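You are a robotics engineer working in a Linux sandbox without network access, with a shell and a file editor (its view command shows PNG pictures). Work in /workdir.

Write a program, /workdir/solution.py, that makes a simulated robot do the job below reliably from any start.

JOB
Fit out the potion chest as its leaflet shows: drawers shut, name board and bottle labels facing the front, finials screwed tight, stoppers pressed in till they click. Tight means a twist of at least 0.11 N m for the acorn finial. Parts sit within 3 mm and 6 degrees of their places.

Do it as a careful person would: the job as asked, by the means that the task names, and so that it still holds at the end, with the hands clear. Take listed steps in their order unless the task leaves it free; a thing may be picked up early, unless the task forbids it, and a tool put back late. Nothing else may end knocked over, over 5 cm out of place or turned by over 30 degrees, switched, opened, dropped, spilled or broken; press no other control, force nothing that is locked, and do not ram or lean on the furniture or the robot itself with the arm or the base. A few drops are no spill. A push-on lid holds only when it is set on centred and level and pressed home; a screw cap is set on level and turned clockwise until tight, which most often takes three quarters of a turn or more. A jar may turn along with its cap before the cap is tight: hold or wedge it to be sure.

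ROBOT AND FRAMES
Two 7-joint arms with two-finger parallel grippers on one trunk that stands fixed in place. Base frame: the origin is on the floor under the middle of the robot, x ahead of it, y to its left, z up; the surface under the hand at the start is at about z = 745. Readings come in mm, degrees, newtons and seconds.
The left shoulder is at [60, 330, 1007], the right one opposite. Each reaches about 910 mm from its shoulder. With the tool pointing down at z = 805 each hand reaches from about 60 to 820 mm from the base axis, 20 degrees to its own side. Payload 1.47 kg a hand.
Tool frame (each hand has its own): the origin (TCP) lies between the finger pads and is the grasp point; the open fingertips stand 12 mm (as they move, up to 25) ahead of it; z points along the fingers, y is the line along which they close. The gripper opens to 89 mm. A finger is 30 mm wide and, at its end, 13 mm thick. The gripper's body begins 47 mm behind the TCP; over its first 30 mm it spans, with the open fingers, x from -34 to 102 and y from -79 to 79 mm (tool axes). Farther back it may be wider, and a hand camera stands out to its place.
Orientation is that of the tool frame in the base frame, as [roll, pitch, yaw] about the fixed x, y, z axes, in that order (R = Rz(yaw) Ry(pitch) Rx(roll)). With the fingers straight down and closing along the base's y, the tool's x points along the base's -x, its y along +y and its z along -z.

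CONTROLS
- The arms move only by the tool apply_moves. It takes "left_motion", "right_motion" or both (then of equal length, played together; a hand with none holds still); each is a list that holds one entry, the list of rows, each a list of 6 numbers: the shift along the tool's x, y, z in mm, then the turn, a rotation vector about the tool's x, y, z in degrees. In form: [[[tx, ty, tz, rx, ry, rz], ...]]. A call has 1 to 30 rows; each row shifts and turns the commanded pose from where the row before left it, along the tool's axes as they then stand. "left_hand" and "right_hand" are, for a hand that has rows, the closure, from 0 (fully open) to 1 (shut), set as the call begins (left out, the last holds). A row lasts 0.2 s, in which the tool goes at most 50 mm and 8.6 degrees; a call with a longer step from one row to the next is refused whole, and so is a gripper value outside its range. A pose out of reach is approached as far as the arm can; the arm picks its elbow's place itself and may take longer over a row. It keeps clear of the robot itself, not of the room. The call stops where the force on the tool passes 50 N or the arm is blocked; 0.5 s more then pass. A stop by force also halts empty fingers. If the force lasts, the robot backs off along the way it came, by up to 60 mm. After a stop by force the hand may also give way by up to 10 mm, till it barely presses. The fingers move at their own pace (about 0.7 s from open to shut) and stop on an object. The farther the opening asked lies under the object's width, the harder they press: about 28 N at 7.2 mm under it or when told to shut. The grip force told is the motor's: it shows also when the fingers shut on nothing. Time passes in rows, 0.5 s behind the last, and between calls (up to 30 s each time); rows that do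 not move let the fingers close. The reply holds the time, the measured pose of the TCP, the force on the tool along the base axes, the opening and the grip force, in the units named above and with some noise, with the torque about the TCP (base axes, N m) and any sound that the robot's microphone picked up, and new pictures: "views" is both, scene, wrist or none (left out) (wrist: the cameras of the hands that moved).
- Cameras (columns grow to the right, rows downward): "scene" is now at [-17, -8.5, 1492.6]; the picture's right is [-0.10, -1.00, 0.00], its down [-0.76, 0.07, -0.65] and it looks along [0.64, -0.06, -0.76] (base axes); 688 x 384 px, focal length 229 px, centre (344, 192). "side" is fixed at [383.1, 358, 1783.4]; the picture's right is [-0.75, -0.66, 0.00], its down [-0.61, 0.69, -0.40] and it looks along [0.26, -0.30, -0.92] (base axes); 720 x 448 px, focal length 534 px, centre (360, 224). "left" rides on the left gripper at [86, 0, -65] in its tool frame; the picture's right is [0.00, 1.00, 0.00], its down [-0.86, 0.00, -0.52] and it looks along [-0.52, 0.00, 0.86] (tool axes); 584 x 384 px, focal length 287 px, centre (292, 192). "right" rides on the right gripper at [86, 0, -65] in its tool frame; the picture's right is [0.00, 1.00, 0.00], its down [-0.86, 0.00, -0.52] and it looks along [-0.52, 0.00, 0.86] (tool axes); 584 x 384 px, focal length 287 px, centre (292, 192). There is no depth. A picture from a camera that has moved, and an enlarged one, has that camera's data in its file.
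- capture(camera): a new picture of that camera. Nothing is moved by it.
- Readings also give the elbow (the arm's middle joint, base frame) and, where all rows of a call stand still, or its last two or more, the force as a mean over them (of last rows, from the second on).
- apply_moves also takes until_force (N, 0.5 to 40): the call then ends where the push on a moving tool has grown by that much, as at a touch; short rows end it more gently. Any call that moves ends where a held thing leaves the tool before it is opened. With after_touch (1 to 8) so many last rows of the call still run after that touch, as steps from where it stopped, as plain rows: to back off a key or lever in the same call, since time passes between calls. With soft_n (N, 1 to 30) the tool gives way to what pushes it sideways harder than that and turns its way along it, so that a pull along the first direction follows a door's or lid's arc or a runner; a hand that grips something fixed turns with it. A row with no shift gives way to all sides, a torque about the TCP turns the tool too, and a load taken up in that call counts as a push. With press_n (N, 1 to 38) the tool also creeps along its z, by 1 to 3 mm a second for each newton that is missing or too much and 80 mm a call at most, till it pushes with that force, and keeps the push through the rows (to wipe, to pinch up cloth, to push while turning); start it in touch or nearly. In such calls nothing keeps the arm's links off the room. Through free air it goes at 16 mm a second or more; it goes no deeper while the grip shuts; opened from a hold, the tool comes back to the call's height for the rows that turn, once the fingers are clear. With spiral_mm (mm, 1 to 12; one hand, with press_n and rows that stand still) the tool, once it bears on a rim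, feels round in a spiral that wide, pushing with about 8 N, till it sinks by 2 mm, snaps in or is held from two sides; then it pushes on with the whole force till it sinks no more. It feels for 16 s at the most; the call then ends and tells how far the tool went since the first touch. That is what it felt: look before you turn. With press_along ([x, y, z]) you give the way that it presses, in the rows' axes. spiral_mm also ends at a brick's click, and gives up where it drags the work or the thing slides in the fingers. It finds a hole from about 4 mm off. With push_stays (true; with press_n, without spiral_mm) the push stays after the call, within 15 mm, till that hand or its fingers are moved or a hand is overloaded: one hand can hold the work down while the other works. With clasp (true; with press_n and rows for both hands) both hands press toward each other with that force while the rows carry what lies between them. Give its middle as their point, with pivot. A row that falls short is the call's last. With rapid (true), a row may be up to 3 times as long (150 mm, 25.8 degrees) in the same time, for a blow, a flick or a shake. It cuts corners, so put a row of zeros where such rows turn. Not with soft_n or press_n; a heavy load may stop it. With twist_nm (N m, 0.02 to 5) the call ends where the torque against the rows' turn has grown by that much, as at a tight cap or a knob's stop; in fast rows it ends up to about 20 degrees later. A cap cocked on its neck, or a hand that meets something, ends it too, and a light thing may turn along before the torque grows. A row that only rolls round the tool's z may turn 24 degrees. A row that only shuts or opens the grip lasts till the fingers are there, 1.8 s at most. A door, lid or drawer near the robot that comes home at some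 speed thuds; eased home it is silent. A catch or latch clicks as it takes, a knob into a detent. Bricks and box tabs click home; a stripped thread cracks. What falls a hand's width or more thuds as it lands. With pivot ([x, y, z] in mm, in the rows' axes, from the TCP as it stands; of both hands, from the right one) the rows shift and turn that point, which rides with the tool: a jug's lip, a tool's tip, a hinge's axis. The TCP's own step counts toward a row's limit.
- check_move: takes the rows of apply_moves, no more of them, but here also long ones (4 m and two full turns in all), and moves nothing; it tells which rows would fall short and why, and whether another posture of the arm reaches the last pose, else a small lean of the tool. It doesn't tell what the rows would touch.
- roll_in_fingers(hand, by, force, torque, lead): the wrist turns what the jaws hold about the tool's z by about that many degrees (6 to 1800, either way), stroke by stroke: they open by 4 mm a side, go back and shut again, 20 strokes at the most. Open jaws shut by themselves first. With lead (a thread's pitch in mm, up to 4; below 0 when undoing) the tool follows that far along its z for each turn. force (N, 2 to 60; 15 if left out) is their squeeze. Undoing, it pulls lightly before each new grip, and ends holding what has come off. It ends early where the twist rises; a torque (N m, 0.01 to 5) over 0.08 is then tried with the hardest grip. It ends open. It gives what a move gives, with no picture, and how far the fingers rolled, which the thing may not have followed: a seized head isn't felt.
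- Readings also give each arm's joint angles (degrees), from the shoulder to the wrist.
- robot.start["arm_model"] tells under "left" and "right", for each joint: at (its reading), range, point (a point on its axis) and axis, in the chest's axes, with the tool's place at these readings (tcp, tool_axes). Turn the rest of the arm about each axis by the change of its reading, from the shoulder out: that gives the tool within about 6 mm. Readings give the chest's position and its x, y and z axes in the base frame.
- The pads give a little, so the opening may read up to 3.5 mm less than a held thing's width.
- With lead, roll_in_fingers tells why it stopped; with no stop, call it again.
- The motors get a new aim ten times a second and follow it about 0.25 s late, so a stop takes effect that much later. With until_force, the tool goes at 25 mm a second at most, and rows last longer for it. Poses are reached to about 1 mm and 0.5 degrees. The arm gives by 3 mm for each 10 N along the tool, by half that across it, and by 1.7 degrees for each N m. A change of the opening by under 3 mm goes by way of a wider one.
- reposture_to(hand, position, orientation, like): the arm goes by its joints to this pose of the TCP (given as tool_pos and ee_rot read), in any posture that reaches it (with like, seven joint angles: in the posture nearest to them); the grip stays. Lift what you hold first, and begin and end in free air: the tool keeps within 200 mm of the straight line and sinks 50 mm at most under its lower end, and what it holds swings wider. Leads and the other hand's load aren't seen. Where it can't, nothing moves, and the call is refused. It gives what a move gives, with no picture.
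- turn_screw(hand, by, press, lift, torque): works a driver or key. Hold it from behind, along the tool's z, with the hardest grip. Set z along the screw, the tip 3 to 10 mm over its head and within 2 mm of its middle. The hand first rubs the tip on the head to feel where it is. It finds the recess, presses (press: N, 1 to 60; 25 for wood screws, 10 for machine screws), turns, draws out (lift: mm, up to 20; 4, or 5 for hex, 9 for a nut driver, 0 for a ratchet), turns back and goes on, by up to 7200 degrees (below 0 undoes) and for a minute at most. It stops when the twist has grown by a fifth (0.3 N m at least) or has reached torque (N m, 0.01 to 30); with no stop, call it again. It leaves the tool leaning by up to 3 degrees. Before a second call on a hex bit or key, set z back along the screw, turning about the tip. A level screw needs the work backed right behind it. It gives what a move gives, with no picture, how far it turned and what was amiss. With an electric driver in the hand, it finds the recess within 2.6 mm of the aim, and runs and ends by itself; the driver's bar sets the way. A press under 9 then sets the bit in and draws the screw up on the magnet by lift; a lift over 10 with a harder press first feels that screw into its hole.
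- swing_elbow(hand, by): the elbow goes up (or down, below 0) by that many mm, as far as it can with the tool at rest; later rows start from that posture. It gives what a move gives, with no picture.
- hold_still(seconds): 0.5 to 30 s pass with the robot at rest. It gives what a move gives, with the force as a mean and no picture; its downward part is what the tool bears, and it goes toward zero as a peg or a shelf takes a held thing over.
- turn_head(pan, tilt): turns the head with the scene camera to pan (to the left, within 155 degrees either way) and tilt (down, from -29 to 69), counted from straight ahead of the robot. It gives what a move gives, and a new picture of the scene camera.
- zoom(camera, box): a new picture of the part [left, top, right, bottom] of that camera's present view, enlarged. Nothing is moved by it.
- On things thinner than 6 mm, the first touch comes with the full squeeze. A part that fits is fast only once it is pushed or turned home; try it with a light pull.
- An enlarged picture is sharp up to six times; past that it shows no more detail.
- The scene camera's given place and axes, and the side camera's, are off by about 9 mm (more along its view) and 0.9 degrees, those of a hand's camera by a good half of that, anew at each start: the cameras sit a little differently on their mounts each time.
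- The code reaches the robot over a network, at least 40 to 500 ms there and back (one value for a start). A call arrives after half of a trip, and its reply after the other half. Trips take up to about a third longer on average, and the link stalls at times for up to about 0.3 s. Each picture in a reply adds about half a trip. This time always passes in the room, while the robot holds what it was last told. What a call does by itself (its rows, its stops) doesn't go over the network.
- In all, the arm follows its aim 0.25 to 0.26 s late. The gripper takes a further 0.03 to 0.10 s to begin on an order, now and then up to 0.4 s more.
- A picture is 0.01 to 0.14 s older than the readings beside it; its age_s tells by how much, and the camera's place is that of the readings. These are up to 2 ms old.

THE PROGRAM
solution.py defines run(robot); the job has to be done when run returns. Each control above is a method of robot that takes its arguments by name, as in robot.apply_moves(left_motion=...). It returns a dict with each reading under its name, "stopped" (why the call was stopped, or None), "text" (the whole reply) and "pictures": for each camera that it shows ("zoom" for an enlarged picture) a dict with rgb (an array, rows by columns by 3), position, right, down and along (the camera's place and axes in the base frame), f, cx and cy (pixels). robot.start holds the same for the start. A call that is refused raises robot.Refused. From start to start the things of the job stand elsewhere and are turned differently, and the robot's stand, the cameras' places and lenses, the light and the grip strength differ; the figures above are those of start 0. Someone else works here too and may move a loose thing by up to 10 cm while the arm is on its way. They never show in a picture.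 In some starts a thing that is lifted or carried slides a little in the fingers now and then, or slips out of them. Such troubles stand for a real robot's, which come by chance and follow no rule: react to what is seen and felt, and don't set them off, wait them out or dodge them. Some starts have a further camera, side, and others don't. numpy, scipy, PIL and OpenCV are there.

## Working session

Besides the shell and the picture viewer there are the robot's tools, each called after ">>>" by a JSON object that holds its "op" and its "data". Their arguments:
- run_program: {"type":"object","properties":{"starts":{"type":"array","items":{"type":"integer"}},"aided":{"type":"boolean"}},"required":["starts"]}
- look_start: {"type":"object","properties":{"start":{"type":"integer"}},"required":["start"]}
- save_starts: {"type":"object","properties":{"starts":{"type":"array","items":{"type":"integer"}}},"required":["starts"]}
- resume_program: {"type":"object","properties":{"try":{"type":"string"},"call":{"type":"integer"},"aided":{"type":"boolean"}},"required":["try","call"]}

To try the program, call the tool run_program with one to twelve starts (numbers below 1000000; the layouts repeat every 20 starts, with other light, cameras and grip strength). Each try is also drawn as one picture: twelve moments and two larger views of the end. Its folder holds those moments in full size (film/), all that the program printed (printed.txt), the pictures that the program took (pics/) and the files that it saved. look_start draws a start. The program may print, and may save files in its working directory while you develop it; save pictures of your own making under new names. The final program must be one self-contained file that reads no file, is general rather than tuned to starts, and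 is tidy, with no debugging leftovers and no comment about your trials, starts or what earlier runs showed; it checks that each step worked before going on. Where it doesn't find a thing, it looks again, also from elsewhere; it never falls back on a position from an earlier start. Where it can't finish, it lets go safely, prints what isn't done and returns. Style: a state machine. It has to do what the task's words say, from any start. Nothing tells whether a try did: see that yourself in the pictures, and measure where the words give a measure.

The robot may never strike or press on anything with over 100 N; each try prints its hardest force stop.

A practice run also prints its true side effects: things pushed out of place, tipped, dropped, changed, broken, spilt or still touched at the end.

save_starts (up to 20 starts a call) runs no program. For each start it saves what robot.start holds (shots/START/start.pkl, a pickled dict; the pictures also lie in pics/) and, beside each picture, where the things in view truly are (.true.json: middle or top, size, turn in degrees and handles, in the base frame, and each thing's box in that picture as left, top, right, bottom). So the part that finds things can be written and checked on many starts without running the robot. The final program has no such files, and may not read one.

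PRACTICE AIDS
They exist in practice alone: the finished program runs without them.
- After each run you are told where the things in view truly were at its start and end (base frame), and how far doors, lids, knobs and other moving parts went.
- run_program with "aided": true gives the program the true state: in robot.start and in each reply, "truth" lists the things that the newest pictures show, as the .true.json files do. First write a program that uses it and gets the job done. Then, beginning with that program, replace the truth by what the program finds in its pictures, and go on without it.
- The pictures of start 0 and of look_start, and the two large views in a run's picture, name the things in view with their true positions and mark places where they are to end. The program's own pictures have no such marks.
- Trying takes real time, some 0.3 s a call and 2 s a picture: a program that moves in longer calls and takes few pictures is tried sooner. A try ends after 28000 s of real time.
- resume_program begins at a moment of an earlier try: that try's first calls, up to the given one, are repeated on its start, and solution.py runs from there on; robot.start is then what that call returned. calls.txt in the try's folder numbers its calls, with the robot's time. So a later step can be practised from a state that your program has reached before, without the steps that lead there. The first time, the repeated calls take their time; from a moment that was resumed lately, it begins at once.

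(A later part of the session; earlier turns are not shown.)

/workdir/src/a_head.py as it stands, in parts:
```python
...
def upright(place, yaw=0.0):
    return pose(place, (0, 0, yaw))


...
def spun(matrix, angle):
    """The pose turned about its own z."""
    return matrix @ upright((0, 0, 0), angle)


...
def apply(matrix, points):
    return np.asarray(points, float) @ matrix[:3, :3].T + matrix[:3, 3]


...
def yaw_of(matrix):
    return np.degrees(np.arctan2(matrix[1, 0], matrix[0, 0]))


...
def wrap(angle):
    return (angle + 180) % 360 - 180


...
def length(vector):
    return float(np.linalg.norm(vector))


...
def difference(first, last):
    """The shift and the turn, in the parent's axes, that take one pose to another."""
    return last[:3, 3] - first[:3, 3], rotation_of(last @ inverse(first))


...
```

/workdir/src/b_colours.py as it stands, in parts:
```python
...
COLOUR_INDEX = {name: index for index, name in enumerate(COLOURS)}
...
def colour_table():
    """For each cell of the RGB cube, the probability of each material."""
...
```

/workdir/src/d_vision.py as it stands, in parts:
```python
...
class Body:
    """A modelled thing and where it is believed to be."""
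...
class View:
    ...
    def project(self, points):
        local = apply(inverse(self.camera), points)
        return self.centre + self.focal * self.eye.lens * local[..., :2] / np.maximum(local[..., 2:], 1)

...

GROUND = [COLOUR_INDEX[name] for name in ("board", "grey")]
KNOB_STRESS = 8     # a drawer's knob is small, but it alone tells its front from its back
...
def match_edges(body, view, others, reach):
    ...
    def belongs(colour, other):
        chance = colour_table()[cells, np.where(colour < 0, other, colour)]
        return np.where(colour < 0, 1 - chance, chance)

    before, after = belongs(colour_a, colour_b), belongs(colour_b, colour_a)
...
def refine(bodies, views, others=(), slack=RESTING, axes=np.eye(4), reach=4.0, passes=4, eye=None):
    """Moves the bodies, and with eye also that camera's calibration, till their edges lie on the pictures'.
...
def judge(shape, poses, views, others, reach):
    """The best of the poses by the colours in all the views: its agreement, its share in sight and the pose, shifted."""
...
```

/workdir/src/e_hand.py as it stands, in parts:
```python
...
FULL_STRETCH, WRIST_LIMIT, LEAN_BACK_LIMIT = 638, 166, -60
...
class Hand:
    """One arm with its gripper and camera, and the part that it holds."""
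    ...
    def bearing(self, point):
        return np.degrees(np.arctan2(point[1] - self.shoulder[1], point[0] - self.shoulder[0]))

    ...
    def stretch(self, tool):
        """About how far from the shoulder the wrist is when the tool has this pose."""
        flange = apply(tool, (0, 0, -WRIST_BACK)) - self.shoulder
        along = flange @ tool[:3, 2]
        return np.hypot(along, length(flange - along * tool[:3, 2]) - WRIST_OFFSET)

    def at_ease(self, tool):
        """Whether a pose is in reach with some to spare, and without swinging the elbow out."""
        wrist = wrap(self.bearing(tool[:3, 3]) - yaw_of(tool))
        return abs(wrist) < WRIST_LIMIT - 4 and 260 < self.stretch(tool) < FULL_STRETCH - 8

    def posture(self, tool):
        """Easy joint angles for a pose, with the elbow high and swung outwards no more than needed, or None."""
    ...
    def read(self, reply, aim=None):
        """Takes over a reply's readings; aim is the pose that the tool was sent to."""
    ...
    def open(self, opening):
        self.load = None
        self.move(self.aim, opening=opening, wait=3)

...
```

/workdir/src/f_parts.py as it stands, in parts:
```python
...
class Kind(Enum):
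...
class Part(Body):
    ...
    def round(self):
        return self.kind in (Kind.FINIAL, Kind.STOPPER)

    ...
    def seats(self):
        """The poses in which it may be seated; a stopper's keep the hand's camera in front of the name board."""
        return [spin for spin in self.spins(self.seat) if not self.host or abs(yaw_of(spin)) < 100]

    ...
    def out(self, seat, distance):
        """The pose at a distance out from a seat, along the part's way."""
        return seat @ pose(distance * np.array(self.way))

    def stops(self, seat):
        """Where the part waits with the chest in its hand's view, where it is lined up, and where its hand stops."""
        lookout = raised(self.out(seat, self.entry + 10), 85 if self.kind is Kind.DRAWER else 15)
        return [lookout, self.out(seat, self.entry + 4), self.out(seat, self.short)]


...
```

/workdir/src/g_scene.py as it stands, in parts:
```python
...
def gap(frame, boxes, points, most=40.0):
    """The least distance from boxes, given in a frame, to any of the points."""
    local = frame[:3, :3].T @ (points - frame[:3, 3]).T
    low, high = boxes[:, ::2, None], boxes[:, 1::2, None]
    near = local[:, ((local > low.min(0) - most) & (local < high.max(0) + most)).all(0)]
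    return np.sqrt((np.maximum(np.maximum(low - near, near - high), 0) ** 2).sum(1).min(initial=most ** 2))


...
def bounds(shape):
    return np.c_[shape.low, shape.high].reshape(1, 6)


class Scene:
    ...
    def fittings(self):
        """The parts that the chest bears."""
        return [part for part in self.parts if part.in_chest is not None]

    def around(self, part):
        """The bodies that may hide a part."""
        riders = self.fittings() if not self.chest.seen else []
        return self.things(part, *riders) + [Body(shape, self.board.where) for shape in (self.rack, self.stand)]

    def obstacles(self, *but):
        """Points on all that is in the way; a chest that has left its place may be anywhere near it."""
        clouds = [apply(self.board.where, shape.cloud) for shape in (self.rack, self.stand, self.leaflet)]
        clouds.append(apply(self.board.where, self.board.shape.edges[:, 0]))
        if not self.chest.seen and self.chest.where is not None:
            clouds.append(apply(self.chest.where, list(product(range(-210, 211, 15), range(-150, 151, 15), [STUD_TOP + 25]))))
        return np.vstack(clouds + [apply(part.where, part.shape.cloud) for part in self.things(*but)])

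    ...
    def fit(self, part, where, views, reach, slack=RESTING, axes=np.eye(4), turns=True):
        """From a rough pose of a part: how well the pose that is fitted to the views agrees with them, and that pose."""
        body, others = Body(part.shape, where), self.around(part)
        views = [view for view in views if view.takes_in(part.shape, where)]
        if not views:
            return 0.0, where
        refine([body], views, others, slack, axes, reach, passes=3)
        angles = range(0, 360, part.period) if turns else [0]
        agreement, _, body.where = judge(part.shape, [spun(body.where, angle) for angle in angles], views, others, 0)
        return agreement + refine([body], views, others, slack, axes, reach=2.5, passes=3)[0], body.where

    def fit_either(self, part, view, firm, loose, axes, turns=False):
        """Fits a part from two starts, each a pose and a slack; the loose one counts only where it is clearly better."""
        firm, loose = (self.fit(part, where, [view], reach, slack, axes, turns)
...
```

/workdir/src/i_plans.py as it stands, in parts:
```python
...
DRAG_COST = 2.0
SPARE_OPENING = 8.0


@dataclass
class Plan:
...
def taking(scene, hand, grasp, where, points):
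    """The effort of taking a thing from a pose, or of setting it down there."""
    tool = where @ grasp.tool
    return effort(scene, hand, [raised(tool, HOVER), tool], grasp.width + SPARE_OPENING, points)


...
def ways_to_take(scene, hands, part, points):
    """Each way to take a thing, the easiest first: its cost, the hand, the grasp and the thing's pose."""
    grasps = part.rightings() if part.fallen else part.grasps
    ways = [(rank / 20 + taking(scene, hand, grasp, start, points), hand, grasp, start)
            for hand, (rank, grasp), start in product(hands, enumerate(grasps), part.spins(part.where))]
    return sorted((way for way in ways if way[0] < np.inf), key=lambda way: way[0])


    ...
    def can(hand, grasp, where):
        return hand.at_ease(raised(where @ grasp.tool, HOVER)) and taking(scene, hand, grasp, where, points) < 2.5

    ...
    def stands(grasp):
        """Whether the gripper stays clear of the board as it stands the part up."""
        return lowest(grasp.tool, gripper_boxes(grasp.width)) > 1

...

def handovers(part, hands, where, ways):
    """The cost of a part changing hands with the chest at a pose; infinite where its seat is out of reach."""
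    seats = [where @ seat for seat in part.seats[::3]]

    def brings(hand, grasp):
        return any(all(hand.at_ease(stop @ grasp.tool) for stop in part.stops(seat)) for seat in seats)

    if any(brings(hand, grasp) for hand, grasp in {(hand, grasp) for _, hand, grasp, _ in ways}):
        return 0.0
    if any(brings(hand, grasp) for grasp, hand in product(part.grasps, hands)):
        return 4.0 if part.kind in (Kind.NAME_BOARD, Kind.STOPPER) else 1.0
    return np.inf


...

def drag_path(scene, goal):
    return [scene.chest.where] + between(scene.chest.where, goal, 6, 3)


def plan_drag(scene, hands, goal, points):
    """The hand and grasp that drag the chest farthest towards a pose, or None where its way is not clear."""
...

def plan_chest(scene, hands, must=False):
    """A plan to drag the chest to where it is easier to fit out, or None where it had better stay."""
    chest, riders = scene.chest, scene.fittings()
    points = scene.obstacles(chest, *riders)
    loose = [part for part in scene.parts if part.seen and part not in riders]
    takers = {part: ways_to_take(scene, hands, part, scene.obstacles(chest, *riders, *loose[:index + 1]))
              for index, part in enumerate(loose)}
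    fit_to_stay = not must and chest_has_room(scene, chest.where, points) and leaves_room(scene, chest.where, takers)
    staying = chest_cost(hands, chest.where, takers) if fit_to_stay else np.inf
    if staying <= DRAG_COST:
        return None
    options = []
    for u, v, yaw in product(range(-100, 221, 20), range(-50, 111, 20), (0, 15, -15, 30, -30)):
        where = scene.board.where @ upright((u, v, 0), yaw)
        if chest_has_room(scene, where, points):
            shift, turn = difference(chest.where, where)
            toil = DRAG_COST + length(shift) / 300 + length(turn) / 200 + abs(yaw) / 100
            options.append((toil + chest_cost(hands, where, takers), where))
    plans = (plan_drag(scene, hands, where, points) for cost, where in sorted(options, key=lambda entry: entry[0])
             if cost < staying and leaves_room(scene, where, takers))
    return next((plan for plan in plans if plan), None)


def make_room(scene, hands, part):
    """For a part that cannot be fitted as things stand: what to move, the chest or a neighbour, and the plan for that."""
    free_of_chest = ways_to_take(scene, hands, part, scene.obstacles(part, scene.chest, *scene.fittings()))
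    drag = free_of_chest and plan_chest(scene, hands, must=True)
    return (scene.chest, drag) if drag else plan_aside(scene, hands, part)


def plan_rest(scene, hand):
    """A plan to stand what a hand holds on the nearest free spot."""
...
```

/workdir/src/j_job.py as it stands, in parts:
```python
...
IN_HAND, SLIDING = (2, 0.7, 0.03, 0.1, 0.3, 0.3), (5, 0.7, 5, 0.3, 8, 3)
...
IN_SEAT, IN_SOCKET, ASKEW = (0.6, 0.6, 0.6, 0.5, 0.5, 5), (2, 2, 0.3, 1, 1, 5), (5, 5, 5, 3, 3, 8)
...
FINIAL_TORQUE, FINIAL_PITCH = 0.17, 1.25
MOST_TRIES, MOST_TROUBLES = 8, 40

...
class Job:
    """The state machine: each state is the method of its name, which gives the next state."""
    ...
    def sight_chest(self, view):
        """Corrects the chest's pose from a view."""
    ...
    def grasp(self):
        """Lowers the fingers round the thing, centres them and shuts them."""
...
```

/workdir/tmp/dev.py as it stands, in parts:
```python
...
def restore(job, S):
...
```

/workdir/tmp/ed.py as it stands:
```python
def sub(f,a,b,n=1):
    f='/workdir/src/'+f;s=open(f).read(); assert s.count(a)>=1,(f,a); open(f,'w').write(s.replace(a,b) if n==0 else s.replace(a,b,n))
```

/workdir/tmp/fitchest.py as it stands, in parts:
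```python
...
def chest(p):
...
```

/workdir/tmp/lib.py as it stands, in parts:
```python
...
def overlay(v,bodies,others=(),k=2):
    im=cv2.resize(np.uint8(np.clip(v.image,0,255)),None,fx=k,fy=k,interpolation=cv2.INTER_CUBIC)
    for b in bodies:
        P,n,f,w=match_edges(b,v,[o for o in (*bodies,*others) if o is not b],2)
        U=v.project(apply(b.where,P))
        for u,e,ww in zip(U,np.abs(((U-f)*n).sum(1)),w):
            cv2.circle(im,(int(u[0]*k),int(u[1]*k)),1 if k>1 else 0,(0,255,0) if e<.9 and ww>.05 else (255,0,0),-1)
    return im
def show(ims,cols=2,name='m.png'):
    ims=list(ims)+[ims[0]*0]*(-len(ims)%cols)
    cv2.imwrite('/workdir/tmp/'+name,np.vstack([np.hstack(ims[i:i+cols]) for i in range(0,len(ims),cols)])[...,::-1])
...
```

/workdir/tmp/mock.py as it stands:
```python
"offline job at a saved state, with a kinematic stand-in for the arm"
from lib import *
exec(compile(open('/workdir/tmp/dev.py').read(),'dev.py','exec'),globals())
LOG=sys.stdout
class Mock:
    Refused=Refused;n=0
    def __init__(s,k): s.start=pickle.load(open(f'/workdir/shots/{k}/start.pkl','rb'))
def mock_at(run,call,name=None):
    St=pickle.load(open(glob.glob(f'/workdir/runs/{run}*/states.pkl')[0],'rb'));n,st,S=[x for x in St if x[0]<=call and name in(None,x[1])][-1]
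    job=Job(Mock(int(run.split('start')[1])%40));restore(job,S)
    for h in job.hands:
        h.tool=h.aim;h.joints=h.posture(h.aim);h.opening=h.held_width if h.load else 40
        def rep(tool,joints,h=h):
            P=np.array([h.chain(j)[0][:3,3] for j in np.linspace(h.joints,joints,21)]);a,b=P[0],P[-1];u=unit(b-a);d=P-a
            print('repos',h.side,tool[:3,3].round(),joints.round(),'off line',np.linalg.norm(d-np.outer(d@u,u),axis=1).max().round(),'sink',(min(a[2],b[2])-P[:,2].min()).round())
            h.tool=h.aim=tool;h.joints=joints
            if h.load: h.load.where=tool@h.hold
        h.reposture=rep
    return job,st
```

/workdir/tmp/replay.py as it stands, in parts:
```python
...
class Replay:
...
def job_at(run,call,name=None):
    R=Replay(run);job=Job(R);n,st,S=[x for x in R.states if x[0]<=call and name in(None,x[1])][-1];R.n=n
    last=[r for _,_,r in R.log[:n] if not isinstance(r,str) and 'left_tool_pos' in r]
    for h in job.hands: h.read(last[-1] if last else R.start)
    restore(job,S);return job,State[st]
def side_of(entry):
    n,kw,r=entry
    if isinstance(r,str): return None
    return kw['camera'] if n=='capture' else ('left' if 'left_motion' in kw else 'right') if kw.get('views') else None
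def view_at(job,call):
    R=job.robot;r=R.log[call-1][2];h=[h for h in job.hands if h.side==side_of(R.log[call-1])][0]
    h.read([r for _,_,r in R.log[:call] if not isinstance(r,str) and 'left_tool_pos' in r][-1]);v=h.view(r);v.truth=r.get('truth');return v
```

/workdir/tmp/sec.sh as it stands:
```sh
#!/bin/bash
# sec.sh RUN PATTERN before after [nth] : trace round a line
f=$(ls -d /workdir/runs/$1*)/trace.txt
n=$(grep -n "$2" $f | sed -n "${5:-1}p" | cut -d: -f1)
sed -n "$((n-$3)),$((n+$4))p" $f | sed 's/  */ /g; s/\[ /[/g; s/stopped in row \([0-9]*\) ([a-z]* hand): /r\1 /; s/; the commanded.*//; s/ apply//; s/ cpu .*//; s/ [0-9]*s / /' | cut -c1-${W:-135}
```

```bash
cd /workdir/tmp; cat > t22.py <<'E'
from mock import *
for run,c in (('031_start69',55),('031_start73',53),('031_start70',158),('031_start61',57),('031_start60',57)):
    job,st=mock_at(run,c,'CHOOSE');scene=job.scene;hands=job.hands;w=scene.chest.where
    print(run,[h.shoulder for h in hands])
    for part in scene.parts:
        s=''
        for hand in hands:
            best=[]
            for g in part.grasps:
                for seat in part.seats[::3]:
                    tools=[stop@g.tool for stop in part.stops(w@seat)]
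                    best.append((all(hand.at_ease(t) for t in tools),all(hand.posture(t) is not None for t in tools),-max(hand.stretch(t) for t in tools),[round(wrap(hand.bearing(t[:3,3])-yaw_of(t))) for t in tools]))
            s+=f' {hand.side} {sum(b[0] for b in best)}/{sum(b[1] for b in best)}/{len(best)} st {-max(b[2] for b in best):.0f} {best[0][3]}'
        if part.kind is not Kind.STOPPER: print('  ',part.name,s)
E
python t22.py
```

```text
031_start69 [array([  60.07,  330.02, 1007.1 ]), array([  60.33, -329.98, 1007.1 ])]
   pink drawer  left 2/2/2 st 521 [127, 128, 132] right 2/2/2 st 347 [-154, -155, -157]
   cream drawer  left 2/2/2 st 575 [124, 124, 128] right 1/2/2 st 322 [-163, -163, -165]
   blue drawer  left 0/1/2 st 631 [121, 121, 125] right 0/2/2 st 308 [-172, -172, -173]
   name board  left 0/0/30 st 651 [44, 44, 44] right 30/30/30 st 537 [102, 102, 102]
   left finial  left 0/0/4 st 666 [140, 140, 140] right 4/4/4 st 573 [-159, -159, -159]
   right finial  left 0/0/4 st 796 [130, 130, 130] right 3/4/4 st 537 [-178, -178, -178]
   purple bottle  left 10/10/10 st 567 [136, 136, 136] right 6/9/10 st 434 [-159, -159, -159]
   teal bottle  left 4/5/10 st 603 [133, 133, 133] right 4/7/10 st 420 [-164, -164, -164]
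   orange bottle  left 0/0/10 st 640 [130, 130, 130] right 4/7/10 st 409 [-169, -169, -169]
   red bottle  left 0/0/10 st 679 [128, 128, 128] right 2/7/10 st 403 [-175, -175, -175]
031_start73 [array([  59.67,  330.02, 1007.  ]), array([  59.93, -329.98, 1007.  ])]
   pink drawer  left 2/2/2 st 560 [125, 126, 130] right 1/2/2 st 333 [-160, -161, -163]
   cream drawer  left 1/1/2 st 616 [122, 123, 126] right 1/2/2 st 316 [-169, -169, -171]
   blue drawer  left 0/0/2 st 673 [120, 120, 123] right 0/1/2 st 309 [-179, -179, -179]
   name board  left 0/0/30 st 681 [42, 42, 42] right 30/30/30 st 542 [98, 98, 98]
   left finial  left 0/0/4 st 697 [138, 138, 138] right 3/4/4 st 564 [-163, -163, -163]
   right finial  left 0/0/4 st 832 [128, 128, 128] right 3/4/4 st 541 [177, 177, 177]
   purple bottle  left 4/5/10 st 603 [133, 133, 133] right 4/8/10 st 425 [-164, -164, -164]
   teal bottle  left 0/0/10 st 640 [131, 131, 131] right 4/7/10 st 414 [-169, -169, -169]
   orange bottle  left 0/0/10 st 678 [128, 128, 128] right 2/7/10 st 407 [-175, -175, -175]
   red bottle  left 0/0/10 st 718 [126, 126, 126] right 4/5/10 st 405 [180, 180, 180]
031_start70 [array([  59.87,  330.02, 1006.7 ]), array([  60.13, -329.98, 1006.7 ])]
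   pink drawer  left 2/2/2 st 456 [142, 142, 146] right 2/2/2 st 432 [-140, -140, -144]
   cream drawer  left 2/2/2 st 499 [137, 137, 141] right 2/2/2 st 392 [-146, -146, -150]
   blue drawer  left 2/2/2 st 546 [132, 133, 136] right 2/2/2 st 358 [-153, -153, -156]
   name board  left 2/4/30 st 624 [56, 56, 56] right 24/26/30 st 557 [115, 115, 115]
   left finial  left 0/4/4 st 635 [153, 153, 153] right 0/0/4 st 639 [-147, -147, -147]
   right finial  left 0/0/4 st 736 [140, 140, 140] right 3/4/4 st 564 [-163, -163, -163]
   purple bottle  left 8/10/10 st 520 [149, 149, 149] right 8/10/10 st 505 [-146, -146, -146]
   teal bottle  left 8/10/10 st 547 [145, 145, 145] right 8/10/10 st 479 [-150, -150, -150]
   orange bottle  left 5/10/10 st 577 [142, 142, 142] right 6/10/10 st 457 [-155, -155, -155]
   red bottle  left 4/5/10 st 608 [139, 139, 139] right 6/9/10 st 438 [-159, -159, -159]
031_start61 [array([  59.77,  329.82, 1006.9 ]), array([  60.03, -330.18, 1006.9 ])]
   pink drawer  left 2/2/2 st 556 [121, 122, 126] right 0/2/2 st 268 [-160, -160, -163]
   cream drawer  left 1/1/2 st 613 [118, 119, 123] right 0/1/2 st 252 [-171, -171, -172]
   blue drawer  left 0/0/2 st 672 [116, 116, 120] right 0/1/2 st 248 [177, 178, 178]
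   name board  left 0/0/30 st 666 [39, 39, 39] right 30/30/30 st 487 [96, 96, 96]
   left finial  left 0/0/4 st 683 [134, 134, 134] right 3/4/4 st 506 [-163, -163, -163]
   right finial  left 0/0/4 st 825 [125, 125, 125] right 3/3/4 st 489 [175, 175, 175]
   purple bottle  left 5/5/10 st 593 [130, 130, 130] right 4/7/10 st 365 [-164, -164, -164]
   teal bottle  left 0/1/10 st 632 [127, 127, 127] right 4/6/10 st 355 [-170, -170, -170]
   orange bottle  left 0/0/10 st 673 [125, 125, 125] right 2/7/10 st 350 [-177, -177, -177]
   red bottle  left 0/0/10 st 714 [123, 123, 123] right 2/7/10 st 350 [177, 177, 177]
031_start60 [array([  59.87,  329.92, 1007.1 ]), array([  60.13, -330.08, 1007.1 ])]
   pink drawer  left 2/2/2 st 559 [138, 138, 141] right 2/2/2 st 475 [-156, -156, -158]
   cream drawer  left 1/1/2 st 605 [133, 134, 137] right 1/2/2 st 451 [-162, -162, -164]
   blue drawer  left 0/0/2 st 655 [130, 130, 133] right 1/2/2 st 435 [-169, -169, -170]
   name board  left 0/0/30 st 708 [52, 52, 52] right 0/0/30 st 647 [104, 104, 104]
   left finial  left 0/0/4 st 721 [148, 148, 148] right 0/0/4 st 692 [-159, -159, -159]
   right finial  left 0/0/4 st 834 [137, 137, 137] right 0/0/4 st 649 [-174, -174, -174]
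   purple bottle  left 3/5/10 st 614 [144, 144, 144] right 6/10/10 st 557 [-159, -159, -159]
   teal bottle  left 0/0/10 st 645 [141, 141, 141] right 4/10/10 st 541 [-163, -163, -163]
   orange bottle  left 0/0/10 st 677 [138, 138, 138] right 4/10/10 st 529 [-167, -167, -167]
   red bottle  left 0/0/10 st 711 [136, 136, 136] right 4/9/10 st 520 [-172, -172, -172]
```

```bash
cd /workdir/tmp; cp -r ../src src_bak4; python - <<'E'
from ed import sub
sub('e_hand.py','''        return abs(wrist) < WRIST_LIMIT - 4 and 260 < self.stretch(tool) < FULL_STRETCH - 8
''','''        return abs(wrist) < WRIST_LIMIT - 4 and 260 < self.stretch(tool) < FULL_STRETCH - 14

    def reaches(self, tool):
        return self.at_ease(tool) or self.stretch(tool) < FULL_STRETCH - 4 and self.posture(tool) is not None
''')
s=open('../src/i_plans.py').read()
a=s.index('def handovers');b=s.index('def drag_path')
s=s[:a]+'''def handovers(part, hands, where, ways, can):
    """The cost of a part changing hands with the chest at a pose; infinite where no hand can get to its seat."""
    seats = [where @ seat for seat in part.seats[::3]]

    def brings(hand, grasp):
        return any(all(can(hand, stop @ grasp.tool) for stop in part.stops(seat)) for seat in seats)

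    if any(brings(hand, grasp) for hand, grasp in {(hand, grasp) for _, hand, grasp, _ in ways}):
        return 0.0
    if any(brings(hand, grasp) for grasp, hand in product(part.grasps, hands)):
        return 4.0 if part.kind in (Kind.NAME_BOARD, Kind.STOPPER) else 1.0
    return np.inf


def chest_cost(hands, where, takers, can):
    """The cost of fitting out the chest at a pose; once the drawers are in, it may be dragged again."""
    costs = {part: handovers(part, hands, where, ways, can) for part, ways in takers.items()}
    drawers = [cost for part, cost in costs.items() if part.kind is Kind.DRAWER]
    others = sum(cost for part, cost in costs.items() if part.kind is not Kind.DRAWER)
    return sum(drawers) + min(others, DRAG_COST) if drawers else others


def drawer_room(scene, where, points):
    """The room before the chest at a pose for the drawers that are still to be brought in."""
    drawers = [part for part in scene.parts if part.kind is Kind.DRAWER and part.in_chest is None]
    return min((gap(part.out(where @ part.seat, part.entry + 6), bounds(part.shape), points) for part in drawers), default=np.inf)


def leaves_room(scene, where, takers, dearer):
    """Whether the chest, fitted out at a pose, makes it no more than so much dearer to take the parts that lie about."""
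    points = apply(where, np.vstack([scene.chest.shape.cloud] + [apply(part.seat, part.shape.corners) for part in scene.parts]))
    return all(any(taking(scene, hand, grasp, start, points) < cost + dearer for cost, hand, grasp, start in ways)
               for ways in takers.values() if ways)


'''+s[b:]
a=s.index('def plan_chest');b=s.index('def make_room')
s=s[:a]+'''def plan_chest(scene, hands, must=False):
    """A plan to drag the chest to where it is easier to fit out, or None where it had better stay.

    A drag ends a few mm off its goal, so more is asked of a goal than of the place where the chest stands.
    """
    chest, riders = scene.chest, scene.fittings()
    if chest.tries >= MOST_TRIES:
        return None
    points = scene.obstacles(chest, *riders)
    loose = [part for part in scene.parts if part.seen and part not in riders]
    takers = {part: ways_to_take(scene, hands, part, scene.obstacles(chest, *riders, *loose[:index + 1]))
              for index, part in enumerate(loose)}
    fit_to_stay = not must and drawer_room(scene, chest.where, points) > 3 and leaves_room(scene, chest.where, takers, 1.1)
    staying = chest_cost(hands, chest.where, takers, Hand.reaches) if fit_to_stay else np.inf
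    if staying <= DRAG_COST:
        return None
    options = []
    for u, v, yaw in product(range(-100, 221, 20), range(-50, 111, 15), (0, 15, -15, 30, -30)):
        where = scene.board.where @ upright((u, v, 0), yaw)
        shift, turn = difference(chest.where, where)
        if (length(shift) > 15 or length(turn) > 10) and min(gap(where, bounds(chest.shape), points),
                                                             drawer_room(scene, where, points)) > 12:
            toil = DRAG_COST + length(shift) / 300 + length(turn) / 200 + abs(yaw) / 100
            options.append((toil + chest_cost(hands, where, takers, Hand.at_ease), where))
    options = sorted((option for option in options if option[0] < staying), key=lambda option: option[0])
    plans = (plan_drag(scene, hands, where, points) for dearer in (0.05, 1.1) for _, where in options
             if leaves_room(scene, where, takers, dearer))
    return next((plan for plan in plans if plan), None)


'''+s[b:]
s=s.replace("SPARE_OPENING = 8.0\n","SPARE_OPENING = 8.0\nMOST_TRIES = 8\n")
open('../src/i_plans.py','w').write(s)
sub('j_job.py','MOST_TRIES, MOST_TROUBLES = 8, 40','MOST_TROUBLES = 40')
E
cat tplan.py | head -70
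```

```text
from lib import *
from lay import things
def truescene(s):
    T=things(s);sc=Scene();b=[t for t in T if t['name']=='potions name board'][0]
    sc.board.where=upright((*b['centre'][:2],754.3),b['yaw'])@pose((150,-135,0));B=truebodies(T)
    key=lambda p:{'chest':'potion chest','name board':'potions name board'}.get(p.name) or ('cork' if p.kind is Kind.STOPPER else 'finial' if p.kind is Kind.FINIAL else p.name.split()[0]+(' chest' if p.kind is Kind.DRAWER else ' potion'))
    for p in [sc.chest]+sc.parts:
        c=[x for x in B if key(p) in x.name]
        if c: B.remove(c[0]);sc.place(p,c[0].where)
        elif p.kind is Kind.STOPPER: sc.place(p,sc.board.where@pose((50+60*(sc.parts.index(p)-10),-135,2.5)))
        else: print('no',p.name)
    class R: start=pickle.load(open(f'/workdir/shots/{s}/start.pkl','rb'))
    return sc,[Hand(R,k) for k in('left','right')]
if __name__=='__main__':
  for s in map(int,sys.argv[1:]):
    sc,H=truescene(s);t=time.time();out=''
    def uv(W): L=inverse(sc.board.where)@W;return f'({L[0,3]:.0f},{L[1,3]:.0f},{yaw_of(L):.0f})'
    out+=f'{s} board {sc.board.where[:2,3]} chest {uv(sc.chest.where)} '
    while todo:=[p for p in sc.parts if not p.done]:
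        p=todo[0]
        for i in range(4 if p.kind in(Kind.DRAWER,Kind.NAME_BOARD) else 0):
            pl=plan_chest(sc,H)
            if not pl: break
            out+=f' drag {pl.hand.side[0]}{sc.chest.grasps.index(pl.grasp)}->{uv(pl.spot)} {time.time()-t:.0f}s';sc.place(sc.chest,pl.spot)
        p=next((q for q in todo if q.kind is p.kind and plan_part(sc,H,q)),p)
        if p is not todo[0]: out+=' *'
        for i in range(3):
            pl=plan_part(sc,H,p)
            if not pl: out+=f' {p.name} FAIL';break
            out+=f' {pl.hand.side[0]}{p.grasps.index(pl.grasp)}'
            if pl.seat is not None: break
            out+=uv(pl.spot)+'>';sc.place(p,pl.spot)
        p.in_chest=p.seat;p.done=True;sc.place(p,sc.chest.where@p.seat)
    print(out,f'{time.time()-t:.0f}s',flush=True)
```

```bash
cd /workdir; W=170 tmp/sec.sh 031_start60 "no clear way" 14 14; echo; W=170 tmp/sec.sh 031_start60 "does not sit" 32 3
```

```text
334 l [624.6 115.6 833.6] F [1.6 -0.4 0.5] w 43.2 J7 -156.5 3.0 
335 capture left [('teal potion ', [628.0, 115.0, 789.0], -117.0, 0)] 
 fit teal bottle 1.38 [-0.26 1.04 -0. ] [0. -0. 0.35] @ [628.61 114.44 789.03] -116.7
336 l [625.6 115.1 834.7] F [0.6 -0.8 -0.3] w 43.2 J7 -156.0 
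337 l [627. 116. 834.8] F [0. -0.2 0. ] w 43.2 J7 -156.3 
338 l [625.6 116.3 835.7] F [-1.1 -0.1 0.2] w 43.2 J7 -156.2 
339 l [625.5 116.3 835.6] F [0.8 0.5 1.4] w 19.2 J7 -156.5 
== LIFT call 339 teal bottle left
340 l [625. 115.3 913.6] F [-0.2 0.3 -0.7] w 19.2 J7 -161.1 12 
341 capture left [('teal potion ', [627.0, 113.0, 866.0], -117.0, 0)] 
 fit teal bottle 1.32 [0.03 0.22 0.05] [0.19 -0.12 0.37] @ [628.1 113.21 866.57] -116.4
 fit teal bottle 1.32 [0.06 0.36 -0.06] [0.43 -0.27 0.02] @ [628.21 113.12 866.46] -116.7
 hold [-0.23 -0.03 0. ] [0.04 -0.19 -0.39] true-est [0.98 -0.69 0.37] 0 0
== ALIGN call 341 teal bottle left
 TROUBLE there is no clear way for the left hand
== RECOVER call 341 teal bottle left
== CHOOSE call 341 teal bottle left
== ALIGN call 341 teal bottle left
 TROUBLE there is no clear way for the left hand
== RECOVER call 341 teal bottle left
== CHOOSE call 341 teal bottle left
== SET_DOWN call 341 teal bottle left
342 repos l [624.3 114.8 933.6] F [-0.2 -0.6 -0.2] w 19.2 J7 -162.2 
343 repos l [618.6 116.1 884. ] F [-0.5 0.7 -0.8] w 19.2 J7 -125.1 
344 repos l [626.5 102.6 932.8] F [0. 0.6 -0.7] w 19.2 J7 -88.8 
345 repos l [626.9 101.8 914.1] F [-0.1 -0.6 0.4] w 19.2 J7 -89.0 
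346 capture left [('teal potion ', [628.0, 105.0, 867.0], -31.0, 1)] 
 fit teal bottle 1.20 [-0.04 0.01 0. ] [0.17 -0.12 0.38] @ [628.24 105.44 866.77] -29.9
 fit teal bottle 1.25 [0.01 -0.06 0.07] [0.52 -0.27 -0.06] @ [628.26 105.36 866.84] -30.3

363 repos l [624.1 101.3 1092.2] F [0.4 -0.9 -0.1] w 19.1 J7 -94.0 
364 repos l [547.2 -105.5 1091.2] F [0.5 0.1 -0.9] w 19.1 J7 -132.6 
365 repos l [557.9 -115. 1014.2] F [0.1 -0.8 -0.5] w 19.1 J7 -131.7 
366 repos l [557.9 -116.3 936.8] F [-0.2 0.4 -0.4] w 19.1 J7 -129.5 
367 capture left [('potions name', [614.0, -140.0, 931.0], -89.0, 0), ('teal potion ', [560.0, -116.0, 892.0], -89.0, 0)] 
 fit chest 1.27 [-0.17 -0.27 0.47] [-0.01 -0.08 -0.03] @ [575.74 -140.17 854.98] -88.7
 fit chest 1.26 [-0.17 -0.27 0.46] [-0.01 -0.08 -0.03] @ [575.74 -140.17 854.98] -88.7
 fit teal bottle 1.32 [-0.03 -0.18 -0.04] [-0.09 0.03 -0.12] @ [560.64 -116.23 891.69] -88.7
 fit teal bottle 1.37 [-0.03 -0.68 0.5 ] [0.22 0.04 -0.04] @ [560.13 -116.24 892.23] -88.6
 hold [0.18 0.03 -0. ] [-0. 0.09 0.13] true-est [0.55 0.24 -0.43] 0 0
368 l [557.9 -116.2 936.7] F [-0.5 0. 0.4] w 19.1 J7 -129.5 
369 l [558.4 -116.4 914.9] F [0. -0.3 0.3] w 19.1 J7 -128.9 3.0 
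370 capture left [('potions name', [614.0, -140.0, 931.0], -89.0, 0), ('teal potion ', [561.0, -116.0, 870.0], -89.0, 0)] 
 fit chest 1.33 [-0.31 0.18 0.47] [-0.01 -0.06 0.09] @ [575.9 -140. 854.99] -88.6
 fit chest 1.33 [-0.31 0.18 0.47] [-0.01 -0.06 0.09] @ [575.9 -139.99 854.99] -88.6
 fit teal bottle 1.33 [-0.03 -0.01 -0. ] [-0.13 -0.02 0.16] @ [561.12 -116.19 869.89] -88.5
 fit teal bottle 1.34 [-0.05 -0.41 0.37] [0.03 -0. 0.35] @ [560.73 -116.18 870.27] -88.3
 hold [0.01 0.03 -0. ] [-0.01 0.13 -0.17] true-est [0.09 0.19 -0.13] 0 0
== INSERT call 370 teal bottle left
371 l [557.5 -116.1 913.8] F [0. 0.1 -0.9] w 19.1 J7 -128.8 
372 l [557.9 -115. 914.9] F [0.8 -0.1 -1. ] w 19.1 J7 -128.4 
373 l [558.5 -115.9 897.9] F [0.8 -1. 0.4] w 19.1 J7 -128.1 4.0 ['r13 TOUCH
374 l [558.5 -115.8 897.8] F [0.4 -0.8 -0.1] w 29.4 J7 -128.1 
375 l [559. -116.3 976.9] F [0.6 0.2 -0.1] w 29.4 J7 -129.9 
== CHECK call 375 teal bottle left
376 l [559.1 -116.2 977. ] F [0.8 0.1 0.5] w 89.1 J7 -129.9 
377 repos l [524.6 -114.6 944.7] F [0.6 0.1 0.1] w 89.1 J7 -127.6 
378 capture left 
 fit chest 1.33 [-0.39 -0.11 0.46] [0.12 -0.09 -0.09] @ [575.77 -139.72 854.98] -88.7
 fit chest 1.33 [-0.39 -0.11 0.46] [0.11 -0.08 -0.09] @ [575.77 -139.72 854.98] -88.7
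 fit teal bottle 1.34 [0.65 0.03 0.33] [0.06 0.18 -10.29] @ [560.88 -115.71 853.75] -99.0
 fit teal bottle 1.38 [0.07 -0.67 1.03] [0.22 0.37 -0.27] @ [560.86 -115.67 853.89] -88.9
 TROUBLE the teal bottle does not sit in its place
== RECOVER call 378 teal bottle left
== CHOOSE call 378 teal bottle left
== APPROACH call 378 teal bottle left
```

```bash
cd /workdir; W=150 tmp/sec.sh 031_start75 "does not sit" 4 0;  W=150 tmp/sec.sh 031_start75 "does not sit" 4 0 2; cat tmp/replay.py; cat tmp/v1.py | head -30
```

```text
 fit chest 1.39 [-0.14 0.07 0.38] [0.15 -0.08 0.02] @ [624.13 -203.44 855.02] -91.1
 fit chest 1.39 [-0.13 0.07 0.38] [0.15 -0.08 0.02] @ [624.13 -203.44 855.02] -91.1
 fit teal bottle 1.32 [-0.04 -0.13 -0.08] [0.2 0.06 -11.38] @ [610.11 -178.12 853.38] -102.5
 fit teal bottle 1.34 [-0.17 0.01 0.67] [0.9 -0.1 -10.99] @ [610.15 -178.11 853.55] -101.9
 TROUBLE the teal bottle does not sit in its place
 fit chest 1.38 [-0.13 -0.32 0.39] [0.15 -0.09 -0.03] @ [623.89 -203.56 855.04] -91.2
 fit chest 1.38 [-0.13 -0.32 0.39] [0.15 -0.09 -0.03] @ [623.9 -203.56 855.04] -91.2
 fit teal bottle 1.42 [-0. -0.04 -0.06] [0.22 0.12 4.53] @ [609.99 -178.27 853.41] -86.6
 fit teal bottle 1.42 [0.09 -0.11 0.16] [0.78 -0.11 4.51] @ [610.14 -178.29 853.5 ] -86.6
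 TROUBLE the teal bottle does not sit in its place
"replay(run, index or (state,nth)) -> job restored at that state with a robot that replays the log"
from lib import *
exec(compile(open('/workdir/tmp/dev.py').read(),'dev.py','exec'),globals())
LOG=sys.stdout
class Lazy(dict):
    def __getitem__(s,k): return cv2.imread(dict.__getitem__(s,'file'))[...,::-1].copy() if k=='rgb' else dict.__getitem__(s,k)
class Replay:
    Refused=Refused
    def __init__(s,run):
        s.start,s.log=pickle.load(open(glob.glob(f'/workdir/runs/{run}*/log.pkl')[0],'rb'));s.n=0
        s.dir=glob.glob(f'/workdir/runs/{run}*/')[0];s.files={}
        for side in('left','right','scene','zoom'):
            fs=[f for f in sorted(glob.glob(s.dir+f'pics/*_{side}.png'),key=lambda f:int(os.path.basename(f).split('_')[0])) if '/000_' not in f]
            es=[r['pictures'] for _,_,r in s.log if isinstance(r,dict) and side in r.get('pictures',{})]
            for e,f in zip(es[::-1],fs[::-1]):
                if e[side]['rgb'] is None: e[side]=Lazy(e[side],file=f)
        s.states=pickle.load(open(glob.glob(f'/workdir/runs/{run}*/states.pkl')[0],'rb'))
    def __getattr__(s,name):
        def call(**kw):
            if s.n>=len(s.log) or s.log[s.n][0]!=name: raise SystemExit(f'diverged at {s.n+1}: {name} {str(kw)[:200]}')
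            s.n+=1;r=s.log[s.n-1][2]
            if isinstance(r,str): raise Refused(r)
            return r
        return call
def job_at(run,call,name=None):
    R=Replay(run);job=Job(R);n,st,S=[x for x in R.states if x[0]<=call and name in(None,x[1])][-1];R.n=n
    last=[r for _,_,r in R.log[:n] if not isinstance(r,str) and 'left_tool_pos' in r]
    for h in job.hands: h.read(last[-1] if last else R.start)
    restore(job,S);return job,State[st]
def side_of(entry):
    n,kw,r=entry
    if isinstance(r,str): return None
    return kw['camera'] if n=='capture' else ('left' if 'left_motion' in kw else 'right') if kw.get('views') else None
def view_at(job,call):
    R=job.robot;r=R.log[call-1][2];h=[h for h in job.hands if h.side==side_of(R.log[call-1])][0]
    h.read([r for _,_,r in R.log[:call] if not isinstance(r,str) and 'left_tool_pos' in r][-1]);v=h.view(r);v.truth=r.get('truth');return v
from replay import *
run=sys.argv[1];ims=[];k=2 if len(sys.argv)==3 else 1
for call in map(int,sys.argv[2:]):
    R=Replay(run);later=([x for x in R.states if x[0]>=call] or R.states[-1:])[0]
    job=Job(R);restore(job,later[2]);held=[(h,h.load) for h in job.hands]
    for h in job.hands: h.load=None
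    v=view_at(job,call)
    for h,p in held:
        if p: p.where=h.tool@h.hold
    ims+=[overlay(v,job.scene.things(),k=k)]+([classes(v)] if k==1 else [])
show(ims,1 if k==2 else 2)
```

```bash
cd /workdir/tmp; grep -n "== CHECK.*teal bottle " ../runs/031_start75/trace.txt; cat > t23.py <<'E'
from replay import *
import re
ims=[]
for run in ('031_start75','031_start60'):
  R=Replay(run)
  for n,st,S in R.states:
    if st=='CHECK' and S['part']==8:
        job,_=job_at(run,n,'CHECK');c=next(i for i in range(n+1,n+9) if side_of(R.log[i-1]));v=view_at(job,c);job.sight_chest(v);p=job.part;sc=job.scene
        seat=sc.chest.where@p.seat;others=sc.around(p)
        print(run,c,[(a,round(judge(p.shape,[spun(seat,a)],[v],others,0)[0],2)) for a in range(-20,21,5)])
        print([(a,round(refine([Body(p.shape,spun(seat,a))],[v],others,(.6,.6,2,.5,.5,.01),sc.chest.where,reach=1,passes=2)[0],2)) for a in range(-20,21,5)])
        u=v.project(p.middle)*4;im=overlay(v,[Body(p.shape,seat)],others,k=4);x,y=int(u[0]),int(u[1]);ims.append(im[y-220:y+220,x-200:x+200])
show(ims,3)
E
python t23.py | sed 's/np.float..//g'
```

```text
614:== CHECK call 342 teal bottle right cpu 105
670:== CHECK call 369 teal bottle right cpu 109
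723:== CHECK call 393 teal bottle right cpu 114
031_start75 345 [(-20, (0.43)), (-15, (0.47)), (-10, (0.48)), (-5, (0.51)), (0, (0.46)), (5, (0.48)), (10, (0.47)), (15, (0.44)), (20, (0.4))]
[(-20, (0.85)), (-15, (0.76)), (-10, (0.85)), (-5, (0.85)), (0, (0.87)), (5, (0.86)), (10, (0.85)), (15, (0.81)), (20, (0.86))]
031_start75 372 [(-20, (0.45)), (-15, (0.5)), (-10, (0.52)), (-5, (0.56)), (0, (0.49)), (5, (0.52)), (10, (0.52)), (15, (0.49)), (20, (0.44))]
[(-20, (0.86)), (-15, (0.81)), (-10, (0.85)), (-5, (0.85)), (0, (0.92)), (5, (0.87)), (10, (0.86)), (15, (0.84)), (20, (0.88))]
031_start75 396 [(-20, (0.44)), (-15, (0.49)), (-10, (0.49)), (-5, (0.53)), (0, (0.49)), (5, (0.49)), (10, (0.49)), (15, (0.46)), (20, (0.41))]
[(-20, (0.83)), (-15, (0.8)), (-10, (0.83)), (-5, (0.84)), (0, (0.91)), (5, (0.87)), (10, (0.82)), (15, (0.83)), (20, (0.87))]
031_start60 378 [(-20, (0.4)), (-15, (0.48)), (-10, (0.48)), (-5, (0.51)), (0, (0.48)), (5, (0.51)), (10, (0.51)), (15, (0.44)), (20, (0.44))]
[(-20, (0.79)), (-15, (0.75)), (-10, (0.83)), (-5, (0.78)), (0, (0.88)), (5, (0.75)), (10, (0.82)), (15, (0.79)), (20, (0.81))]
031_start60 405 [(-20, (0.44)), (-15, (0.44)), (-10, (0.51)), (-5, (0.49)), (0, (0.49)), (5, (0.49)), (10, (0.46)), (15, (0.46)), (20, (0.38))]
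[(-20, (0.88)), (-15, (0.8)), (-10, (0.88)), (-5, (0.82)), (0, (0.93)), (5, (0.84)), (10, (0.89)), (15, (0.82)), (20, (0.86))]
```

View /workdir/tmp/m.png

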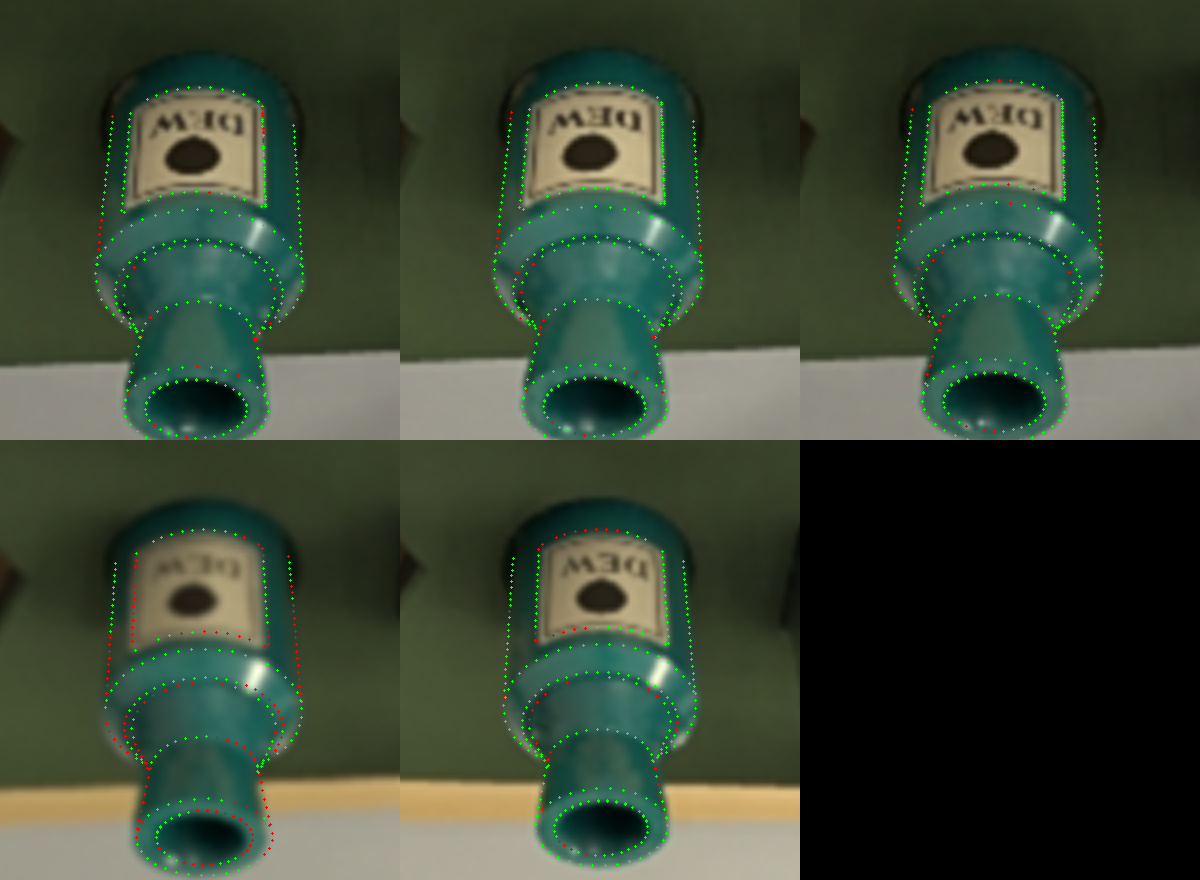

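```bash
cd /workdir/tmp; cat > t24.py <<'E'
"bottle yaw errors in CHECK / APPROACH / LIFT views from perturbed starts"
from replay import *
import collections
E=collections.defaultdict(list)
idx=[int(a) for a in sys.argv[1].split(',')]
for d in sorted(glob.glob('/workdir/runs/031_start*')):
  run=os.path.basename(d);R=Replay(run)
  for k,(n,st,S) in enumerate(R.states[:-1]):
    if st in('CHECK','APPROACH','LIFT') and S['part'] in idx:
        job=Job(R);restore(job,R.states[k+1][2]);cs=[i for i in range(n+1,R.states[k+1][0]+1) if side_of(R.log[i-1])]
        if not cs: continue
        p=([job.scene.chest]+job.scene.parts)[S['part']];w0=p.where.copy()
        for h in job.hands: h.load=None
        v=view_at(job,cs[-1]);sc=job.scene;T=[t for t in v.truth if t['name'].startswith(p.name.split()[0]+' potion')]
        if not T or T[0].get('tilt'): continue
        row=[]
        for off in(0,-7,7,-14,14):
            w=upright(w0[:3,3],T[0]['yaw']+off)
            if st=='CHECK': s,o=sc.fit(p,w,[v],4,np.add(IN_SEAT,(0,0,2,0,0,0)),sc.chest.where,True)
            elif st=='LIFT': s,o=sc.fit(p,w,[v],4,np.add(IN_HAND,(0,0,0,0,0,5)),v.blinds[0].where,False)
            else: s,o=sc.fit(p,w,[v],5)
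            row.append(wrap(yaw_of(o)-T[0]['yaw']))
        E[p.name,st].append(row)
for k,v in E.items():
    v=np.array(v);print(k,len(v),'rms',np.sqrt((v**2).mean(0)).round(1),'max',np.abs(v).max(0).round(1))
E
time python t24.py 8
```

```text
('teal bottle', 'APPROACH') 12 rms [ 5.8  7.5 10.5  8.6  9.1] max [11.  11.2 22.1 19.5 22.4]
('teal bottle', 'LIFT') 9 rms [1.2 1.4 1.7 3.  2.4] max [2.7 2.7 2.8 6.  5. ]
('teal bottle', 'CHECK') 10 rms [4.7 6.6 6.1 7.  6. ] max [10.2 10.5  9.9  9.8 10.1]
real	0m57.588s
user	0m51.503s
sys	0m4.909s
```

```bash
cd /workdir/tmp; python - <<'E'
from ed import sub
sub('d_vision.py','''        chance = colour_table()[cells, np.where(colour < 0, other, colour)]
        return np.where(colour < 0, 1 - chance, chance)
''','''        """A background may have any colour but the other side's, and so may a printed label."""
        anything = (colour < 0) | (colour == COLOUR_INDEX["cream"] != body.shape.colours[0]) & (other >= 0)
        chance = colour_table()[cells, np.where(anything, other, colour)]
        return np.where(anything, 1 - chance, chance)
'''.replace('(colour == COLOUR_INDEX["cream"] != body.shape.colours[0]) & (other >= 0)','(colour == LABEL) & (other == body.shape.colours[0]) & (other != LABEL)'))
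sub('d_vision.py','''GROUND = [''','''LABEL = COLOUR_INDEX["cream"]
GROUND = [''')
E
time python t24.py 8
```

```text
('teal bottle', 'APPROACH') 12 rms [ 7.3  7.2 10.4  7.1 10.6] max [11.3 10.9 21.9 10.8 24.7]
('teal bottle', 'LIFT') 9 rms [1.3 1.4 1.7 2.1 2.1] max [2.8 2.7 2.8 4.4 4.1]
('teal bottle', 'CHECK') 10 rms [3.  5.7 5.6 6.3 6.5] max [ 9.3  9.9 10.   9.8 10.2]
real	1m0.143s
user	0m55.462s
sys	0m3.267s
```

```bash
cd /workdir/tmp; python - <<'E'
from ed import sub
sub('g_scene.py','''        angles = range(0, 360, part.period) if turns else [0]
        agreement, _, body.where = judge(part.shape, [spun(body.where, angle) for angle in angles], views, others, 0)
''','''        angles = range(0, 360, part.period) if turns else [0]
        agreement, _, where = judge(part.shape, [spun(body.where, angle) for angle in angles], views, others, 0)
        if length(difference(where, body.where)[1]) > 1:
            body.where = where
            refine([body], views, others, slack, axes, 5, passes=3)
''')
E
time python t24.py 8
```

```text
('teal bottle', 'APPROACH') 12 rms [5.3 5.1 6.7 6.1 6.3] max [10.8 10.7 10.8 10.8 11.3]
('teal bottle', 'LIFT') 9 rms [1.3 1.4 1.7 2.1 2.1] max [2.8 2.7 2.8 4.4 4.1]
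('teal bottle', 'CHECK') 10 rms [0.6 3.1 3.5 6.  1.9] max [1.  6.  9.6 9.8 5.4]
real	0m54.482s
user	0m53.226s
sys	0m0.989s
```

```bash
cd /workdir/tmp; sed -i 's/            row.append(wrap(yaw_of(o)-T\[0\]\[.yaw.\]))/&\n            if abs(row[-1])>7 and len(ims)<6 and not any(abs(r)>7 for r in row[:-1]):\n                u=v.project(p.middle)*4;im=np.pad(overlay(v,[Body(p.shape,o)],sc.around(p),k=4),((300,300),(300,300),(0,0)));x,y=int(u[0])+300,int(u[1])+300;ims.append(im[y-220:y+220,x-200:x+200]);print(run,st,cs[-1],off,row[-1])/; s/^idx=/ims=[];idx=/' t24.py; echo "if ims: show(ims,3)" >> t24.py; python t24.py 8
```

```text
031_start60 APPROACH 354 7 -10.3817328429042
031_start60 CHECK 405 -14 -9.58342415076578
031_start61 APPROACH 312 0 10.171510439955341
031_start64 CHECK 323 -14 -9.768675943319636
031_start65 APPROACH 297 -7 -10.748059665176555
031_start65 CHECK 320 7 -9.593377178536059
('teal bottle', 'APPROACH') 12 rms [5.3 5.1 6.7 6.1 6.3] max [10.8 10.7 10.8 10.8 11.3]
('teal bottle', 'LIFT') 9 rms [1.3 1.4 1.7 2.1 2.1] max [2.8 2.7 2.8 4.4 4.1]
('teal bottle', 'CHECK') 10 rms [0.6 3.1 3.5 6.  1.9] max [1.  6.  9.6 9.8 5.4]
```

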